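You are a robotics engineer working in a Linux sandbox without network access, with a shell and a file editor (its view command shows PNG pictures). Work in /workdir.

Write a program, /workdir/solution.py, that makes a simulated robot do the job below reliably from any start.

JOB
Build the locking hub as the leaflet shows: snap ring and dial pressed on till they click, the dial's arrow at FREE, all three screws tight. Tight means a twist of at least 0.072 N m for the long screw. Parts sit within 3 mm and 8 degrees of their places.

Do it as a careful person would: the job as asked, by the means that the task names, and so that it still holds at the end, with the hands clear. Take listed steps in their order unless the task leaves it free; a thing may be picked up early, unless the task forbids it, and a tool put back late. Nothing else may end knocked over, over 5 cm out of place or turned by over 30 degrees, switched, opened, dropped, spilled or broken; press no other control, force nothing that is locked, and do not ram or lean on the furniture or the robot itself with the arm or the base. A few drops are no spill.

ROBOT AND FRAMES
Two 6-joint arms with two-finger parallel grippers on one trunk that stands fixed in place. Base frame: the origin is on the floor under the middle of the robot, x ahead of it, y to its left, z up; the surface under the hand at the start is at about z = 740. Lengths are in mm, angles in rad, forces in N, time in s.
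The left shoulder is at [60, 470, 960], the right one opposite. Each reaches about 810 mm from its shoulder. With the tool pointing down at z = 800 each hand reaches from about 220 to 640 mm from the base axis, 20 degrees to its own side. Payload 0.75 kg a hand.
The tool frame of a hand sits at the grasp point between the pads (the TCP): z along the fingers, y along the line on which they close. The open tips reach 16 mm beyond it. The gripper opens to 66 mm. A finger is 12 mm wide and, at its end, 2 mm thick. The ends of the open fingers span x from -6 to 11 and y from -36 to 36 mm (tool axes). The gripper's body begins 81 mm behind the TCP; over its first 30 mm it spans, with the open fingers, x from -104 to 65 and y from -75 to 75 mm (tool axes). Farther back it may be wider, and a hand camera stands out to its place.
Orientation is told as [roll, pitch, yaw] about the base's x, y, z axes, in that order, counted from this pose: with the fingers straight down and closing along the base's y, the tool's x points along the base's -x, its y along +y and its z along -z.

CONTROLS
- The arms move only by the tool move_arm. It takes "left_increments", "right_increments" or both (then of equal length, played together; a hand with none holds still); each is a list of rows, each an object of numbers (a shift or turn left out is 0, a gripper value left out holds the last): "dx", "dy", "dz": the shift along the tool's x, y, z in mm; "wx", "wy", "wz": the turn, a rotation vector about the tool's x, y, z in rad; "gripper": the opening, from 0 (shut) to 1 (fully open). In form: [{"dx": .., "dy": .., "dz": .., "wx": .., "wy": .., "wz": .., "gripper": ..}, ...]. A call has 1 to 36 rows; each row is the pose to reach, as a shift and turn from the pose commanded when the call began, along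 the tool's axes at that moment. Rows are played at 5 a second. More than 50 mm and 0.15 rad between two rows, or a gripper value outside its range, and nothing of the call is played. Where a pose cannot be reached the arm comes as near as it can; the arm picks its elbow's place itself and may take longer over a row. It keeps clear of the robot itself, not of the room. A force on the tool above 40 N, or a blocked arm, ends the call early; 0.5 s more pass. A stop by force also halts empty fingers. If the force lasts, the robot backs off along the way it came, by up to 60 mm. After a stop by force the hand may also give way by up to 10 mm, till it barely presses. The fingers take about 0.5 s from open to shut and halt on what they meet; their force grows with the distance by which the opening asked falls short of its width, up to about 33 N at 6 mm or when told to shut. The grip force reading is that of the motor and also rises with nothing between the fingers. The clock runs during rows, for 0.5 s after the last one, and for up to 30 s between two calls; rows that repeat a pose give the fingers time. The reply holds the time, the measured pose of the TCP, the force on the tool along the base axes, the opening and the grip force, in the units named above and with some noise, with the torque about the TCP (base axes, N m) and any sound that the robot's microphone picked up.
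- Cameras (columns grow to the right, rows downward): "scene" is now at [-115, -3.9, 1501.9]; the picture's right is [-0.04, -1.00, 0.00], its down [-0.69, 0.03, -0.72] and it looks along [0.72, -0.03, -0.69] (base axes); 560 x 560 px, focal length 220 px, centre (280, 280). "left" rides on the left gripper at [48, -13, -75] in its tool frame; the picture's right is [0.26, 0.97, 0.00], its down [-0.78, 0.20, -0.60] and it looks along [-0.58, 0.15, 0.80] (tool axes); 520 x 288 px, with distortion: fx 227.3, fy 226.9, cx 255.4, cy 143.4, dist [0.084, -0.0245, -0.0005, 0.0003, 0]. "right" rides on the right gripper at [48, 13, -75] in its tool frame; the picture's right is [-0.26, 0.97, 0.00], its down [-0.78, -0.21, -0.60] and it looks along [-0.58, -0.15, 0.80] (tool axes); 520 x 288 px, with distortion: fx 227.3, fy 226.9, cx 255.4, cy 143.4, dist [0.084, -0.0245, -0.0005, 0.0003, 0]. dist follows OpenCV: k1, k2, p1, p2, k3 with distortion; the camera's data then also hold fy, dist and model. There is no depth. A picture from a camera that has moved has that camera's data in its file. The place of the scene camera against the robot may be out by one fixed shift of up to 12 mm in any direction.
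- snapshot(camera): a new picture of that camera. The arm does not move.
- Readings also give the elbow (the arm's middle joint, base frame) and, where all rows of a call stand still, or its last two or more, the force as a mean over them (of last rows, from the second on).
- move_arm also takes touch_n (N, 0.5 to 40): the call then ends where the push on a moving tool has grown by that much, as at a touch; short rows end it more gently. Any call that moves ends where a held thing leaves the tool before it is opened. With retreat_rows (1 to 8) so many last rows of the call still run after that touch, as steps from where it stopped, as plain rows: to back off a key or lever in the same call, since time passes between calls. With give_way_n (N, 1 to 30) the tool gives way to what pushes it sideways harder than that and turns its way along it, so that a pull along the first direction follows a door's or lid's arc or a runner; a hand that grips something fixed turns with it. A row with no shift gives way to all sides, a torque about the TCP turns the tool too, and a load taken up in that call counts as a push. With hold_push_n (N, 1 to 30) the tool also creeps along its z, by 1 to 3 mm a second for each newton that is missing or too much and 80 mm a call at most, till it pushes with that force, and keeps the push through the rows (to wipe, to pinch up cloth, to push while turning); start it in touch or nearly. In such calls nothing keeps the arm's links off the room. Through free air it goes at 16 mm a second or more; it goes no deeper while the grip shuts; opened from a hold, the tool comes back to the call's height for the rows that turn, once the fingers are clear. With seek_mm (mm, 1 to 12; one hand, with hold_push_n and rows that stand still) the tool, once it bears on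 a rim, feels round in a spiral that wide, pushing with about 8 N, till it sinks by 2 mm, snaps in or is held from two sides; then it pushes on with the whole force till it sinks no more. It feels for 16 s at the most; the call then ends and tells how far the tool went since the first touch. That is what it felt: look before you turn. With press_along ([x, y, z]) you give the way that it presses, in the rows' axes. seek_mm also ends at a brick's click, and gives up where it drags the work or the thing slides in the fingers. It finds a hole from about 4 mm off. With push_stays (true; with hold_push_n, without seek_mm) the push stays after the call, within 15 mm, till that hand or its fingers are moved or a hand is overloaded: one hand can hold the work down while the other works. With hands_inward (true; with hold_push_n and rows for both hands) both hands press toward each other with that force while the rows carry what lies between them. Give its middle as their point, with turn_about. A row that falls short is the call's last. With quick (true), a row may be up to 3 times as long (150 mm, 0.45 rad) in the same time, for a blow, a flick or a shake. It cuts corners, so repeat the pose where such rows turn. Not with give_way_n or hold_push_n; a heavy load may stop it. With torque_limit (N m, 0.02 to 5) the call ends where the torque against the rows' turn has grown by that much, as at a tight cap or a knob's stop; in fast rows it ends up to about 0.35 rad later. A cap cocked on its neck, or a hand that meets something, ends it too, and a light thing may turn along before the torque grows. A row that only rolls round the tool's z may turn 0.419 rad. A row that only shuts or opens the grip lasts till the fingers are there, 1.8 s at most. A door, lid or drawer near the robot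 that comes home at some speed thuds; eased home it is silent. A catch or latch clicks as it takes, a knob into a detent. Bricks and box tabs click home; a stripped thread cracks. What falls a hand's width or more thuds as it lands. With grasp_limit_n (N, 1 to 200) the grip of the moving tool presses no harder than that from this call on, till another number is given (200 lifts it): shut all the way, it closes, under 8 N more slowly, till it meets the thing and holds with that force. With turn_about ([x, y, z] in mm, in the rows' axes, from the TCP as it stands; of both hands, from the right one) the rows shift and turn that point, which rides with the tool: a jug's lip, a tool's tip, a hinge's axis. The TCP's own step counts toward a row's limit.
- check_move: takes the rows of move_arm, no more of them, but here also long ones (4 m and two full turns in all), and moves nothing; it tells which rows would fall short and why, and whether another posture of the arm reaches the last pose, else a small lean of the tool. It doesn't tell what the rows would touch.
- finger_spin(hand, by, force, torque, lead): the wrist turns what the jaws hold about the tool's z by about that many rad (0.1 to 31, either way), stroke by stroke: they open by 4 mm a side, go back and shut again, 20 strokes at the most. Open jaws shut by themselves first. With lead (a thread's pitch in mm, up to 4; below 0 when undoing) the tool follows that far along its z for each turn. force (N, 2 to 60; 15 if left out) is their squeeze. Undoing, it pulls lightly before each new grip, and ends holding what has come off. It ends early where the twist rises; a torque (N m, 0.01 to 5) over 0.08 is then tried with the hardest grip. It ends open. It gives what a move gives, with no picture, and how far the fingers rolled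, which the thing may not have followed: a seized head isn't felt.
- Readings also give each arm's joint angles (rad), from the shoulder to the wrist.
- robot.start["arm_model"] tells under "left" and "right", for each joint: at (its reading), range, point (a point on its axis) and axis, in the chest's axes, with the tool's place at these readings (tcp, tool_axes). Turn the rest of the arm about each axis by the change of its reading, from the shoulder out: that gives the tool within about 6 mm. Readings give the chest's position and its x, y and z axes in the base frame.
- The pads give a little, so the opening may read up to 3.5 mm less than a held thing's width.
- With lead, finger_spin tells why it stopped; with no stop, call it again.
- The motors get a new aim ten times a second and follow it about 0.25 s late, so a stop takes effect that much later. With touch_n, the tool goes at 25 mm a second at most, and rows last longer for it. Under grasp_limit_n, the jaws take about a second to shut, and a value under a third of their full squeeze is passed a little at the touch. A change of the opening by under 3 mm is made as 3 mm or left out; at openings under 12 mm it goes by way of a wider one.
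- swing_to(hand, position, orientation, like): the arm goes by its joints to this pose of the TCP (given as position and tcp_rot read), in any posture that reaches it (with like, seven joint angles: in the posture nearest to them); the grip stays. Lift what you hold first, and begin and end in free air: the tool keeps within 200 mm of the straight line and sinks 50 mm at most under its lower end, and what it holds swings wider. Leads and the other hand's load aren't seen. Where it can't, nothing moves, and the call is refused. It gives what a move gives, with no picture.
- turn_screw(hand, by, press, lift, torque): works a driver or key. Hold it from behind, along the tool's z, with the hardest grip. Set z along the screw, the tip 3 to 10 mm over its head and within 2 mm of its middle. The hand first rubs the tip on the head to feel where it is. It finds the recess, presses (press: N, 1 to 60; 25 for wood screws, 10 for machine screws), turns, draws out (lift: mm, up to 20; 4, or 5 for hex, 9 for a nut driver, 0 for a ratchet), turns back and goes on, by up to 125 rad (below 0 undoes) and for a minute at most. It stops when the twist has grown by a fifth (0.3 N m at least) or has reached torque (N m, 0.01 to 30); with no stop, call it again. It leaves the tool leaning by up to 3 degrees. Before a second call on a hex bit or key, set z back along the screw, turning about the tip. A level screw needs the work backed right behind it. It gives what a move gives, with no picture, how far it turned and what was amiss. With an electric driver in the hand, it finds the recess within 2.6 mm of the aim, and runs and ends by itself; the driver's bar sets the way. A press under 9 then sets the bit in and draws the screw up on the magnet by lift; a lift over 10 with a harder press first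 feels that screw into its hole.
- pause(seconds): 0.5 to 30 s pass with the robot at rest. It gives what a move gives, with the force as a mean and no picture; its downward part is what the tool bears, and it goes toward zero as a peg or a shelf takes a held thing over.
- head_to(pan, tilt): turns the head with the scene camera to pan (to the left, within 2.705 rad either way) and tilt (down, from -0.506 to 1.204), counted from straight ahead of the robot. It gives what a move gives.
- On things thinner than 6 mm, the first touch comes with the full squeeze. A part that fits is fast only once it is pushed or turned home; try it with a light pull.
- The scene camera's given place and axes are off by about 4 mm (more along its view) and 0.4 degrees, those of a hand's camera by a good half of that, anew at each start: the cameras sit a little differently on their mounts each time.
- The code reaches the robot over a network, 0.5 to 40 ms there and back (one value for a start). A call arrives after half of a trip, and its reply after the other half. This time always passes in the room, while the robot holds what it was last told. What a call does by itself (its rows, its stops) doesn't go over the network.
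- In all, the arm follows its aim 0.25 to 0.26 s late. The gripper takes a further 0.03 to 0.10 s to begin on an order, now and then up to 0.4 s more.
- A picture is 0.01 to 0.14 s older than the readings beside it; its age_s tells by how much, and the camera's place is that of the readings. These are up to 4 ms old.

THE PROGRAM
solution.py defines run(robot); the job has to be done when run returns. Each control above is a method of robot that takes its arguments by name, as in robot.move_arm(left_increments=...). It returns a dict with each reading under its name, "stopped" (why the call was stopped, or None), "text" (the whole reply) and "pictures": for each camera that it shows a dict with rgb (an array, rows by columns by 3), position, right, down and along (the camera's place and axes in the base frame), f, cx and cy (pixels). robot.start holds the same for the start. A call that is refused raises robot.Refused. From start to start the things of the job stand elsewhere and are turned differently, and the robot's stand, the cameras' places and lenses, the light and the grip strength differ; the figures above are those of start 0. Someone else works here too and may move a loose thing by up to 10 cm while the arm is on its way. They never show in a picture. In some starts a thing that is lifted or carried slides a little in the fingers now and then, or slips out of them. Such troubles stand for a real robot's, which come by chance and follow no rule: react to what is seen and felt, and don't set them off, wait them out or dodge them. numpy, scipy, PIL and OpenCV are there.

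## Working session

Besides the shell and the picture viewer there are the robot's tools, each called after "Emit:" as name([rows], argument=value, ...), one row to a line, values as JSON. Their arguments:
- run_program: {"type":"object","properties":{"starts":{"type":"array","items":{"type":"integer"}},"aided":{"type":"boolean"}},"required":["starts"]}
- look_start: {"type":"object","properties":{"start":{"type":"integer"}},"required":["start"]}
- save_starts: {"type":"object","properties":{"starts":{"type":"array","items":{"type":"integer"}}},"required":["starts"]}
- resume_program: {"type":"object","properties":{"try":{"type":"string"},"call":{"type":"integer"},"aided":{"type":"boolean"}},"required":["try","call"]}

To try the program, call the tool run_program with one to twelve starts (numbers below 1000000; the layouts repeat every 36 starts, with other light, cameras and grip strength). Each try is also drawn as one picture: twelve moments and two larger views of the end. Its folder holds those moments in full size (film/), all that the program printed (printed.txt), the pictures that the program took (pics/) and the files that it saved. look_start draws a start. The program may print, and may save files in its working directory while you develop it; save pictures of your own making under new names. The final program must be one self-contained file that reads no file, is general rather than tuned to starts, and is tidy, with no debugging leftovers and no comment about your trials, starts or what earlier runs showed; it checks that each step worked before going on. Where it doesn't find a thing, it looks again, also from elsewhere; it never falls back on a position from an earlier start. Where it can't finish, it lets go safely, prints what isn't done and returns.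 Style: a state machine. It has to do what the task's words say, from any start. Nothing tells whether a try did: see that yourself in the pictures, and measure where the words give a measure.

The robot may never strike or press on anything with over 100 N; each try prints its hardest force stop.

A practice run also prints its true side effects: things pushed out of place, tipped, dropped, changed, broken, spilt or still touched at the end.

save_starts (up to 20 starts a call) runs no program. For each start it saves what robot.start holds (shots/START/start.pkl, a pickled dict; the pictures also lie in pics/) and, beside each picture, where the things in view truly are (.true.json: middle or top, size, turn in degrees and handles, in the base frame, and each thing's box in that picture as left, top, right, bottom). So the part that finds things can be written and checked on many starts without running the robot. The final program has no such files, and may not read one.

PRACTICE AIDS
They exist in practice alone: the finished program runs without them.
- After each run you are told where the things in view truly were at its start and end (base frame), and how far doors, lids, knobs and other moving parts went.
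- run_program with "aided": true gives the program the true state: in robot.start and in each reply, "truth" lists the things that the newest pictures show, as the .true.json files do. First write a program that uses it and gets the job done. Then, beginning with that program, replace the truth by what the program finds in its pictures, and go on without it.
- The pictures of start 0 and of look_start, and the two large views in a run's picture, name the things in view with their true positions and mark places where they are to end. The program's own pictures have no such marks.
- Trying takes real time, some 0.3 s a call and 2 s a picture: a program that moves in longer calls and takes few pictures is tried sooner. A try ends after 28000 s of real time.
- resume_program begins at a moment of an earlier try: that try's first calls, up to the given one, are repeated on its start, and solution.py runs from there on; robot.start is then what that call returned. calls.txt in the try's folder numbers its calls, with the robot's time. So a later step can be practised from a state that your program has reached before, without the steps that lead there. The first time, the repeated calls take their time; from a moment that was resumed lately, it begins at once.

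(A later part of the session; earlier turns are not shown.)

```bash
cd /workdir && ls && wc -l src/*.py
```

```text
__pycache__
b.sh
d.sh
old
pics
runs
shots
solution.py
src
start0
tmp
   123 src/a_math.py
   109 src/b_kin.py
   215 src/c_arm.py
    84 src/d_camera.py
   284 src/d_fit.py
   152 src/e_shapes.py
   166 src/f_plan.py
   355 src/h_work.py
   223 src/i_survey.py
   447 src/k_job.py
  2158 total
```

```bash
cd /workdir && cat b.sh d.sh && cat tmp/dev.py && cat tmp/o1.txt tmp/o2.txt | tail -60
```

```text
#!/bin/bash
# dev build: ./b.sh tmp/xN.py
cd /workdir; cat src/*.py tmp/dev.py "$@" > solution.py; python3 -m py_compile solution.py && echo built
#!/bin/bash
# last run's debug output
cd /workdir; cut -c1-${2:-250} $(ls -d runs/* | tail -${1:-1} | head -1)/dbg.txt


import pickle as _pk, time as _time, os, copy
np.set_printoptions(precision=2, suppress=True, linewidth=220)
DEG = np.array([1, 1, 1, 57.3, 57.3, 57.3])
class Rec:
    """dev wrapper: counts calls, keeps replies"""
    def __init__(s, robot, n=0):
        s._r = robot; s.n = n; s.start = robot.start; s.Refused = robot.Refused; s.truth = robot.start.get('truth') or []; s.t = 0; s.last = None
        global REC; REC = s
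    def __getattr__(s, name):
        if name.startswith('_'): raise AttributeError(name)
        f = getattr(s._r, name)
        def call(**kw):
            r = f(**kw); s.n += 1; s.last = r; s.t = r.get('t', s.t)
            if r.get('truth'): s.truth = r['truth']
            if r.get('stopped'): say('  [%d] STOPPED: %s' % (s.n, r['stopped'][:150]))
            elif name != 'snapshot' and extra(r).strip() and 'every row' not in r['text']: say('  [%d] TEXT: %s' % (s.n, extra(r)[:160]))
            return r
        return call
def extra(r):
    skip = ('t:', 'left_', 'right_', 'chest', 'head pan', 'right joints', 'left joints', 'stops so far')
    return ' | '.join(l for l in r['text'].split('\n') if not l.startswith(skip))
_out = open('dbg.txt', 'w'); _t0 = _time.time()
def say(*a):
    print(*a, file=_out); _out.flush()
PICS = []
_look = Arm.look
def look(self, *others):
    p = _look(self, *others); r = REC.last
    p.index = len(PICS); PICS.append(0)
    with open('pics.pkl', 'ab') as f:
        _pk.dump(dict(side=self.side, pic=r['pictures'][self.side], place=p.pose.copy(), tool=self.tool.copy(), q=self.q.copy(), width=self.width,
                      truth=r.get('truth'), call=REC.n, mount=self.mount.copy(), blocked=np.packbits(p.blocked)), f)
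    return p
Arm.look = look
def shape_name(sh): return next((k for k, v in globals().items() if v is sh), None)
def note(fit):
    with open('fits2.pkl', 'ab') as f:
        for p in fit.poses:
            if isinstance(p, Picture):
                shown = {t for (q, t) in fit.matches if q is p}
                _pk.dump((p.index, fit.poses[p], [(shape_name(t.shape), T, t in shown) for t, T in fit.poses.items() if not isinstance(t, Picture)]), f)
def note_pose(p, shape, T):
    with open('fits2.pkl', 'ab') as f: _pk.dump((p.index, p.pose, [(shape_name(shape), T, True)]), f)
_follow = Arm.follow
def follow(self, path, opening=None, free=True, **o):
    q0 = self.q.copy(); r = _follow(self, path, opening, free, **o)
    with open('moves.pkl', 'ab') as f:
        _pk.dump(dict(side=self.side, q0=q0, goal=path[-1], q=self.q.copy(), way=self.way.copy(), n=len(path), free=free, stop=r, force=self.force, call=REC.n,
                      err=self.tool[:3, 3] - self.true_pose(path[-1])[:3, 3], cmd=self.command.copy()), f)
    return r
Arm.follow = follow
BASES = {0:(497,-68),1:(440,142),2:(447,82),3:(497,-22),4:(497,-15),5:(490,-22),6:(555,37),7:(482,132),8:(444,35),9:(552,35),10:(502,87),11:(500,82),12:(447,-65),13:(505,-72)}
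TRUTHS = _pk.load(open('/workdir/tmp/truths.pkl', 'rb'))
def tpose(t):
    return pose([*t['centre'][:2], t['foot_top_z'][0]], rot_z(np.radians(t['yaw']) + np.pi / 2))
def truth_of(w, part, T):
    ts = sorted([t for t in REC.truth if t['name'] == part.name], key=lambda t: norm(np.array(t['centre'][:2]) - T[:2, 3]))[:1]
    return ' '.join('TRUE %d %d z%d..%d yaw %d tilt %d' % (*t['centre'][:2], *t['foot_top_z'], t['yaw'] + 90, t['tilt']) for t in ts)
def note_truth(w, truth):
    seen = {}
    for t in truth:
        n = t['name']
        if n in ('gear board', 'long screw holder', 'screwdriver holder'): w.fx[n] = t
        else: seen.setdefault(n, []).append(t)
    for n, ts in seen.items():
        for t in ts:
            ps = [p for p in (*w.parts, w.driver) if p.name == n]
            if any(p.pose is not None and norm(p.pose[:2, 3] - t['centre'][:2]) < 20 for p in ps): continue
            for p in ps:
                if p.pose is None:
                    p.pose = tpose(t) if p is not w.driver else pose([*t['handles'][0][:2], 743], rot_z(np.radians(t['yaw']) * 0)); break
    F = []
    for n, t in w.fx.items():
        T = pose(t['centre'], rot_z(np.radians(t['yaw'])))
        if n == 'gear board': F += [block(T, 752, half=(100, 75))]
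        elif n == 'long screw holder': F += [block(T, 792, half=(70, 15)), block(T, 750, half=(70, 30))]
        elif n == 'screwdriver holder': F += [block(T, 780, half=(25, 25))]
    w.fixtures = F
def aided_survey(w):
    for arm in w.arms: w.park(arm)
    REC.snapshot(camera='scene')
    for p in w.loose():
        if p is w.part or sum(q.name == p.name for q in w.parts) == 1 and any(t['name'] == p.name for t in REC.truth): p.pose = None
    note_truth(w, REC.truth)
    if w.part.pose is None and w.part.shape in (PIN, SCREW):
        arm = w.arms[0]; arm.look(); note_truth(w, REC.truth)
    say('SEARCH', w.part.name, None if w.part.pose is None else w.part.pose[:3, 3], truth_of(w, w.part, np.eye(4)))
    if w.part.pose is None: raise SystemExit
if not hasattr(Survey, 'survey'): Survey.survey = aided_survey
class _P(_pk.Pickler):
    def persistent_id(s, o):
        if isinstance(o, Rec): return ('rec',)
        if isinstance(o, Shape) and shape_name(o): return ('g', shape_name(o))
        if isinstance(o, type) and globals().get(o.__name__) is o and o.__module__ == Job.__module__: return ('g', o.__name__)
class _U(_pk.Unpickler):
    def persistent_load(s, i): return REC if i[0] == 'rec' else globals()[i[1]]
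def mark_point(w, tag):
    with open('ck_%s.pkl' % tag, 'wb') as f: _P(f).dump((REC.n, w))
    say('== %s call %d t %.0f real %.0f' % (tag, REC.n, REC.t, _time.time() - _t0))
def restore(robot, path):
    Rec(robot); n, w = _U(open(path, 'rb')).load(); REC.n = n
    w.arms[0].partner, w.arms[1].partner = w.arms[::-1]
    for p, q in zip(w.parts, list_parts() if len(w.parts) == 14 else []): p.__dict__.update({k: v for k, v in q.__dict__.items() if k not in ('pose', 'mate', 'owed', 'untried', 'tight', 'pressed')})
    return w
def drive(w, state, stop=None, most=5):
    n = 0
    try:
        while state and not (stop and stop(w, state)):
            try: state = state()
            except Trouble as t:
                say('TROUBLE', t); n += 1
                if n > most: print('too many troubles'); return
                state = w.recover
    except SystemExit: pass
    say('END t %.0f fitted %d' % (REC.t, len(w.fitted)))
def which_layout(robot):
    import glob, json
    me = {t['name']: t['centre'][:2] for t in robot.start['truth']}
    def miss(n):
        o = {t['name']: t['centre'][:2] for t in TRUTHS[n]}
        return np.median([norm(np.array(me[k]) - o[k]) for k in me if k in o])
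    return min(TRUTHS, key=miss)
def aided_start(robot, layout=None):
    layout = which_layout(robot) if layout is None else layout; say('layout', layout)
    robot = Rec(robot); w = Job(robot); w.fx = {}
    for arm in w.arms: arm.learn_camera()
    note_truth(w, robot.start['truth'])
    w.base.pose = pose([*BASES[layout], FLANGE])
    for arm in w.arms:
        w.use(arm)
        for k, (turn, lean, distance) in enumerate([(0.0, 0.0, 215), (0.0, 0.6, 150), (-0.8, 0.3, 150), (0.8, 0.3, 150), (0.0, 0.6, 240)]):
            views = viewpoints(arm, w.base.pose[:3, 3], distance, w.blocks())
            w.travel(arm, min(views, key=lambda v: abs(v[0] - turn) + 2 * abs(v[1] - lean))[2], OPENING)
            w.locate(arm, arm.look(), arm.q, 14 if k else 45, [6, 6, 6, .04, .04, .04] if k else [15, 15, 15, .08, .08, .1]); note_truth(w, robot.truth)
            w.calibrate()
    w.park(w.arms[1]); robot.snapshot(camera='scene'); note_truth(w, robot.truth); note_truth(w, [t for t in TRUTHS[layout] if t['name'] not in {u['name'] for u in robot.truth} or t['name'] in ('dowel pin', 'long screw')])
    bx = w.base.pose[0, 3]
    w.bare = np.array([[x, y, TABLE] for x in np.arange(bx - 200, bx + 150, 15) for y in range(-450, 451, 15)]); w.margin = w.bare[:, 0] - (bx - 240)
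    return w
```

```bash
cd /workdir && cat src/a_math.py src/b_kin.py src/c_arm.py
```

```text
from itertools import product

import cv2
import numpy as np
from scipy import ndimage
from scipy.optimize import least_squares
from scipy.spatial.distance import cdist
from scipy.spatial.transform import Rotation

UP = np.array([0.0, 0.0, 1.0])
TABLE = 740.0


# ---------------------------------------------------------------- geometry

def rot_x(a):
    c, s = np.cos(a), np.sin(a)
    return np.array([[1.0, 0, 0], [0, c, -s], [0, s, c]])


def rot_y(a):
    c, s = np.cos(a), np.sin(a)
    return np.array([[c, 0, s], [0, 1.0, 0], [-s, 0, c]])


def rot_z(a):
    c, s = np.cos(a), np.sin(a)
    return np.array([[c, -s, 0], [s, c, 0], [0, 0, 1.0]])


def rot_exp(w):
    return cv2.Rodrigues(np.asarray(w, float))[0]


def rot_log(R):
    return Rotation.from_matrix(R).as_rotvec()


def pose(p=(0, 0, 0), R=None):
    T = np.eye(4)
    T[:3, 3] = p
    if R is not None:
        T[:3, :3] = R
    return T


def inv(T):
    return pose(-T[:3, :3].T @ T[:3, 3], T[:3, :3].T)


def apply(T, P):
    return np.asarray(P, float) @ T[:3, :3].T + T[:3, 3]


def carry(T, P):
    """Points in each of many poses."""
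    return np.einsum("...ij,pj->...pi", T[..., :3, :3], P[:, :3]) + T[..., None, :3, 3]


def shifted(T, d):
    T = T.copy()
    T[..., :3, 3] += d
    return T


def twist(x):
    """The small motion given by a shift and a rotation vector."""
    return pose(x[:3], rot_exp(x[3:]))


def untwist(T):
    return np.r_[T[:3, 3], rot_log(T[:3, :3])]


def adjoint(T):
    """Carries small motions from the axes of frame T into the axes that T is given in."""
    R = T[:3, :3]
    return np.block([[R, np.cross(T[:3, 3], R.T).T], [np.zeros((3, 3)), R]])


def wrap(a, period=2 * np.pi):
    return (a + period / 2) % period - period / 2


def unit(v):
    return v / np.maximum(np.linalg.norm(v, axis=-1, keepdims=True), 1e-9)


def norm(v):
    return float(np.linalg.norm(v))


def ranked(options):
    """The choices of (cost, choice) pairs, the cheapest first."""
    return [choice for _, choice in sorted(options, key=lambda option: option[0])]


def best_of(options):
    """Of (score, choice) pairs, the one that scores highest."""
    return max(options, key=lambda option: option[0], default=(0.0, None))


def polar(r, angle, z=0.0):
    return np.array([r * np.cos(angle), r * np.sin(angle), z])


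def yaw_of(T):
    return float(np.arctan2(T[1, 0] - T[0, 1], T[0, 0] + T[1, 1]))


def tilt_of(T):
    return float(np.arccos(np.clip(T[2, 2], -1, 1)))


def lying(T):
    return tilt_of(T) > 1.0


def turn_between(a, b):
    """The shortest rotation that takes direction a to direction b."""
    axis = np.cross(a, b)
    return rot_exp(unit(axis) * np.arctan2(norm(axis), a @ b))



# ---------------------------------------------------------------- kinematics

TOOL_DOWN = np.diag([-1.0, 1.0, -1.0])
UPPER_ARM = np.array([59.55, 0.0, 300.0])
FOREARM = 300.0
HAND = 199.75
FULL_STRETCH = 598.0
EASY_LOW = np.array([-2.9, -1.7, 0.2, -2.6, 0.2, -2.93])
EASY_HIGH = np.array([2.9, 1.19, 2.98, 2.6, 2.08, 2.93])
WRIST_SAG = 8e-3
STIFFNESS = np.array([60.0, 280.0, 270.0, 55.0, 110.0, 6.0])


def tool_axes(heading, lean):
    """Fingers pointing down and, by `lean`, forward along `heading`; they close on a level line."""
    return rot_z(heading) @ rot_y(-lean) @ TOOL_DOWN


def heading_of(T):
    return float(np.arctan2(-T[0, 1], T[1, 1]))


class Chain:
    """The joints of one arm.

    `offsets` holds what the six readings and the shoulder's place are out by, and `trim` the small motion
    that is still to be added where the hand is at work.
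    """

    def __init__(self, side):
        self.sign = 1.0 if side == "right" else -1.0
        self.shoulder = np.array([60.0, -470.0 * self.sign, 960.0])
        self.offsets, self.trim = np.zeros(9), np.eye(4)

    def nominal(self, q):
        A = rot_z(self.sign * q[0]) @ rot_y(q[1])
        elbow = self.shoulder + A @ UPPER_ARM
        A = A @ rot_y(q[2])
        wrist = elbow + FOREARM * A[:, 2]
        A = A @ rot_z(self.sign * q[3]) @ rot_y(q[4]) @ rot_z(self.sign * q[5])
        return pose(wrist + HAND * A[:, 2], A)

    def solve(self, T):
        """The joints that give nominal poses, or the stretched arm that comes nearest to them."""
        x, y, z = np.moveaxis(T[..., :3, 3] - HAND * T[..., :3, 2] - self.shoulder, -1, 0)
        upper, bend, d = norm(UPPER_ARM), np.arctan2(UPPER_ARM[0], UPPER_ARM[2]), np.sqrt(x * x + y * y + z * z)
        lift = np.arccos(np.clip((upper ** 2 + d * d - FOREARM ** 2) / (2 * upper * d), -1, 1))
        q0, q1 = np.arctan2(y, x), np.arctan2(np.hypot(x, y), z) - lift - bend
        q2 = np.arccos(np.clip((d * d - upper ** 2 - FOREARM ** 2) / (2 * upper * FOREARM), -1, 1)) + bend
        c, s, cc, ss = np.cos(q0), np.sin(q0), np.cos(q1 + q2), np.sin(q1 + q2)
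        forearm = np.array([[c * cc, s * cc, -ss], [-s, c, 0 * c], [c * ss, s * ss, cc]])
        M = np.einsum("ik...,...kj->ij...", forearm, T[..., :3, :3])
        return np.stack([self.sign * q0, q1, q2, self.sign * np.arctan2(M[1, 2], M[0, 2]),
                         np.arccos(np.clip(M[2, 2], -1, 1)), self.sign * np.arctan2(M[2, 1], -M[2, 0])], -1)

    def error(self, q):
        """True joints less read joints: the offsets, and the wrist giving under the hand's weight."""
        A = rot_y(q[1] + q[2]) @ rot_z(self.sign * q[3])
        moment = np.cross(A @ [np.sin(q[4]), 0, np.cos(q[4])], -UP)
        sag = WRIST_SAG * np.array([0, 0, 0, self.sign * moment @ A[:, 2], moment @ A[:, 1], 0])
        return self.offsets[:6] + sag

    def true_pose(self, q):
        return self.trim @ shifted(self.nominal(q + self.error(q)), self.offsets[6:])

    def joints(self, T):
        """The joint readings at which the tool truly has this pose."""
        q = self.solve(shifted(inv(self.trim) @ T, -self.offsets[6:]))
        return q - self.error(q - self.offsets[:6])

    def strain(self, q, point, force, torque):
        """How far the motors' aims must lead the joints to bear on a point of the tool (N and N m, base axes)."""
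        T, load = self.nominal(q), np.zeros(6)
        for joint, nudge in enumerate(1e-5 * np.eye(6)):
            S = self.nominal(q + nudge)
            load[joint] = (apply(S, point) - apply(T, point)) @ force / 1000 + rot_log(S[:3, :3] @ T[:3, :3].T) @ torque
        return load / 1e-5 / STIFFNESS

    def azimuth(self, point):
        return float(np.arctan2(point[1] - self.shoulder[1], point[0] - self.shoulder[0]))

    def stretch(self, T):
        return np.linalg.norm(T[..., :3, 3] - HAND * T[..., :3, 2] - self.shoulder - self.offsets[6:], axis=-1)

    def slack(self, T):
        """How far poses lie within the arm's easy range, in mm; below zero they lie outside."""
        q, stretch = self.solve(shifted(T, -self.offsets[6:])) - self.offsets[:6], self.stretch(T)
        joints = np.minimum(q - EASY_LOW, EASY_HIGH - q).min(-1)
        return np.minimum(np.minimum(FULL_STRETCH - stretch, stretch - 190.0), 200.0 * joints)

    def raised(self, T, level):
        """A pose over T at this height at least, drawn toward the shoulder as far as the reach needs."""
        T = shifted(T, UP * max(level - T[2, 3], 0))
        inward = polar(-2.0, self.azimuth(T[:3, 3] - HAND * T[:3, 2]))
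        while self.stretch(T) > FULL_STRETCH + 2.0:
            T = shifted(T, inward)
        return T

    def leant(self, T, point):
        """Pose T, tipped about a point of the tool as far as the reach needs."""
        centre = apply(T, point)
        R = rot_exp(polar(0.01, self.azimuth(centre) - np.pi / 2))
        for _ in range(30):
            if self.stretch(T) < FULL_STRETCH + 3.0:
                break
            T = pose(centre + R @ (T[:3, 3] - centre), R @ T[:3, :3])
        return T


# ---------------------------------------------------------------- arms

OPENING = 66.0
ROW_KEYS = ("dx", "dy", "dz", "wx", "wy", "wz")
FRICTION = np.array([0.0022, 0.014, 0.006, 0.002, 0.003, 0.003])
REVERSAL = np.array([0.0008, 0.004, 0.002, 0.0015, 0.0015, 0.0015])
STICKING = np.array([0.004, 0.018, 0.015, 0.012, 0.015])
OUT_OF_REACH = "out of reach"
PINCH = np.array([3.0, 0.0, 14.0])


class Trouble(Exception):
    """A step did not work out."""


class Arm(Chain):
    """Drives one arm to true poses.

    Each joint trails its motor's aim by a band of friction, so the aim leads in the way that the joint is
    to go. What is left of the miss after a free move goes into `command`, the pose believed commanded.
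    """

    def __init__(self, robot, side):
        super().__init__(side)
        self.robot, self.side = robot, side
        self.mount, self.blank = nominal_mount(self.sign), None
        self.way = np.zeros(6)
        self.held, self.partner, self.heard = None, None, False
        self.rest = pose([300, -400 * self.sign, 980], tool_axes(0.2 * self.sign, 0))
        self.read(robot.start)
        self.goal = self.q.copy()
        self.command = self.nominal(self.q)

    def read(self, reply):
        roll, pitch, yaw = reply[self.side + "_tcp_rot"]
        self.q = self.solve(pose(reply[self.side + "_position"], rot_z(yaw) @ rot_y(pitch) @ rot_x(roll) @ TOOL_DOWN))
        self.tool = self.true_pose(self.q)
        self.width = float(reply[self.side + "_gripper_width"])
        self.squeeze = float(reply[self.side + "_finger_force"])
        self.force = np.array(reply[self.side + "_wrist_force"], float)
        self.reply = reply
        self.heard |= any(line.startswith("heard") and ("snap" in line or "click" in line)
                          for line in reply["text"].splitlines())

    def rows(self, poses):
        return [dict(zip(ROW_KEYS, map(float, untwist(inv(self.command) @ T)))) for T in poses]

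    def can_follow(self, path):
        """Whether the robot finds a list of joint readings in reach, and clear of itself."""
        rows = self.rows([self.nominal(q) for q in path[::-1 - len(path) // 36][::-1]])
        return "fall short" not in self.robot.check_move(**{self.side + "_increments": rows})["text"]

    def play(self, aims, opening=None, **options):
        """Plays poses as rows; tells why they were stopped, if they were."""
        poses = [self.command]
        for T in aims:
            step = untwist(inv(poses[-1]) @ T)
            n = int(np.ceil(max(norm(step[:3]) / 47.0, norm(step[3:]) / 0.14, 1e-6)))
            poses += [poses[-1] @ twist(step * k / n) for k in range(1, n)] + [T]
        for first in range(1, len(poses), 36):
            chunk = poses[first:first + 36]
            rows = self.rows(chunk)
            if opening is not None:
                rows[0]["gripper"] = float(np.clip(opening / OPENING, 0, 1))
            self.read(self.robot.move_arm(**{self.side + "_increments": rows}, **options))
            self.partner.read(self.reply)
            self.command = chunk[-1]
            stopped = self.reply["stopped"] or "as far as the arm can" in self.reply["text"] and OUT_OF_REACH
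            if stopped:
                self.goal, self.command = self.q.copy(), self.nominal(self.q)
                return stopped
        return None

    def follow(self, path, opening=None, free=True, **options):
        """Runs through a list of joint readings. `free` tells that the tool touches nothing at the end."""
        aims, last = [], self.q if free else self.goal
        for q in path:
            turning = np.where(np.sign(q - last) == self.way, True, abs(q - last) > REVERSAL)
            self.way, last = np.where(turning, np.sign(q - last), self.way), np.where(turning, q, last)
            aims.append(self.nominal(q + FRICTION * self.way))
        self.goal = path[-1]
        stopped = self.play(aims, opening, **options)
        if free and not stopped:
            here, wanted = self.nominal(self.q), self.nominal(self.goal)
            shift, turn = here[:3, 3] - wanted[:3, 3], rot_log(here[:3, :3] @ wanted[:3, :3].T)
            shift *= 0.5 + 0.5 * abs(shift) / (abs(shift) + 3.0)
            turn *= 0.4 + 0.5 * norm(turn) / (norm(turn) + 0.02)
            self.command = pose(self.command[:3, 3] + shift, rot_exp(turn) @ self.command[:3, :3])
        return stopped

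    def line_path(self, start, end, speed):
        """Joint readings along a straight line, `speed` mm apart at most."""
        shift, turn = end[:3, 3] - start[:3, 3], rot_log(start[:3, :3].T @ end[:3, :3])
        n = int(np.ceil(max(norm(shift), 300.0 * norm(turn)) / speed - 1e-6))
        return [self.joints(pose(start[:3, 3] + shift * k / n, start[:3, :3] @ rot_exp(turn * k / n)))
                for k in range(1, n + 1)]

    @staticmethod
    def joint_path(start, end, speed=42.0):
        """Joint readings from one posture to another, easing in and out."""
        n = int(np.ceil((abs(end - start) * [650, 650, 450, 300, 350, 300]).max() / speed)) + 2
        steps = np.cumsum(np.minimum(np.minimum(np.arange(1, n + 1), np.arange(n, 0, -1)), 3.0))
        return [start + (end - start) * s / steps[-1] for s in steps]

    def line(self, T, speed=20.0, opening=None, free=True, **options):
        path = self.line_path(self.tool if free else self.true_pose(self.goal), T, speed)
        return self.follow(path or [self.joints(T)], opening, free, **options)

    def miss(self, T, point):
        """By how much a point that rides on the tool is off the place where pose T would put it."""
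        return apply(self.tool, point) - apply(T, point)

    def lead_in(self, T, point, drop, up):
        """A move of the joints that ends at a pose, coming down with a slight turn so that none of them sticks."""
        centre, turns = apply(T, point), [rot_exp(0.03 * unit(np.array(v) - 1.0)) for v in np.ndindex(3, 3, 3)]
        starts = np.array([pose(centre + up * drop + R @ (T[:3, 3] - centre), R @ T[:3, :3]) for R in turns])
        moves = self.joints(T) - np.array([self.joints(S) for S in starts])
        slip = np.minimum(abs(moves[:, :5]) / STICKING, 1.3)
        overreach = np.maximum(self.stretch(starts) - FULL_STRETCH - 3.0, 0)
        return moves[(slip.min(1) + 0.2 * slip.mean(1) - overreach).argmax()]

    def approach(self, T, point, within, short=3.0, drop=14.0, up=UP):
        """Comes down toward a pose, again and again till a point of the tool stops close over its place.

        Gives the joint readings on this way as a function of the height over the pose.
        """
        q, move = self.joints(T), self.lead_in(T, point, drop, up)

        def way(height):
            return q - move * height / drop

        for k in range(6):
            if self.follow([way(1.1 * drop)] * 3 + [way(height) for height in np.linspace(drop, short, 6)[1:]]):
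                raise Trouble("the hand met something on its way down")
            miss = self.miss(self.true_pose(self.goal), point)
            if norm(miss[:2]) < within + 0.1 * k and abs(miss[2]) < 1.0 + 0.3 * k:
                break
        say('   approach', k, miss @ rot_z(self.azimuth(T[:3, 3])))
        return way

    def sink(self, T, point, until, most):
        """Goes down over a pose till a point of the tool is `until` over its place, or `most` N move it no farther."""
        height, push = self.miss(T, point)[2], 0.0
        while height > until and push <= most:
            if push:
                stopped = self.press(shifted(T, UP * (height - 1.0)), point, -UP * push, rows=2)
            else:
                stopped = self.line(shifted(T, UP * max(height - 6.0, until - 3.0)), 2.5, free=False)
            before, height = height, self.miss(T, point)[2]
            say('    push %.0f' % push, self.miss(T, point) @ rot_z(self.azimuth(T[:3, 3])), 'F', np.round(self.force @ rot_z(self.azimuth(T[:3, 3]))), 'w', self.width, extra(self.reply)[:80])
            if stopped:
                break
            push = max(push - 3.0, 0.0) if before - height > (0.7 if push else 2.5) else push + 3.0
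        return height

    def relax(self):
        """Takes the load off the tool where it stands."""
        self.press(self.tool, PINCH, [0, 0, 0], rows=2)

    def rise(self, by):
        if self.line(self.raised(self.tool, self.tool[2, 3] + by), 6.0):
            raise Trouble("the hand did not come up freely")

    def press(self, T, point, force, torque=(0, 0, 0), rows=1, **options):
        """Aims at a pose, and beyond it by as much as gives this load at a point of the tool and no other."""
        self.goal = self.joints(T)
        lead = FRICTION * self.way + self.strain(self.goal, point, np.array(force, float), np.array(torque, float))
        start, aim = self.solve(self.command), self.goal + lead
        return self.play([self.nominal(start + (aim - start) * k / rows) for k in range(1, rows + 1)], **options)

    def sweep(self, poses, point, force, **options):
        """Runs through poses while a point of the tool bears on something with this force."""
        aims = []
        for q in map(self.joints, poses):
            self.way, self.goal = np.where(abs(q - self.goal) > REVERSAL, np.sign(q - self.goal), self.way), q
            aims.append(self.nominal(q + FRICTION * self.way + self.strain(q, point, force, np.zeros(3))))
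        return self.play(aims, **options)

    def grip(self, opening, rows=3, **options):
        return self.play([self.command] * rows, opening, **options)

    def set_trim(self, trim):
        self.trim = twist(untwist(trim))
        self.tool = self.true_pose(self.q)

    def holds(self):
        """Whether the part that was taken is still between the fingers."""
        return bool(self.held) and self.squeeze > 4.0 and abs(self.width - self.held.width) < 2.0 + 0.1 * self.held.width

    def sees(self, T, P):
        """Which points the camera would see past the open fingers from pose T."""
        return self.blank.clear(self.blank.pixels(apply(inv(T @ self.mount), P)))

    def hulls(self):
        """The corners of the fingers' pieces, and of those of the hand behind them."""
        fingers = [points for hull in FINGER_HULLS for points in on_fingers(hull, self.width)]
        return [apply(self.tool, points) for points in fingers + HAND_HULLS]

    def learn_camera(self):
        """Measures how the camera sits on the hand, by the open fingers in its picture."""
        score, mount = fit_mount(self.robot.snapshot(camera=self.side)["pictures"][self.side], self.sign, self.width)
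        say('mount', self.side, round(score, 2))
        if score > 0.5:
            self.mount = mount
        self.blank = self.look()
        return score > 0.5

    def look(self, *others):
        """A picture from the hand's camera, with its own fingers and these other hands masked."""
        picture = Picture(self.robot.snapshot(camera=self.side)["pictures"][self.side], self.tool @ self.mount, self.side)
        for hull in self.hulls()[:-len(HAND_HULLS)] + [hull for other in others for hull in other.hulls()]:
            picture.cover(hull)
        return picture
```

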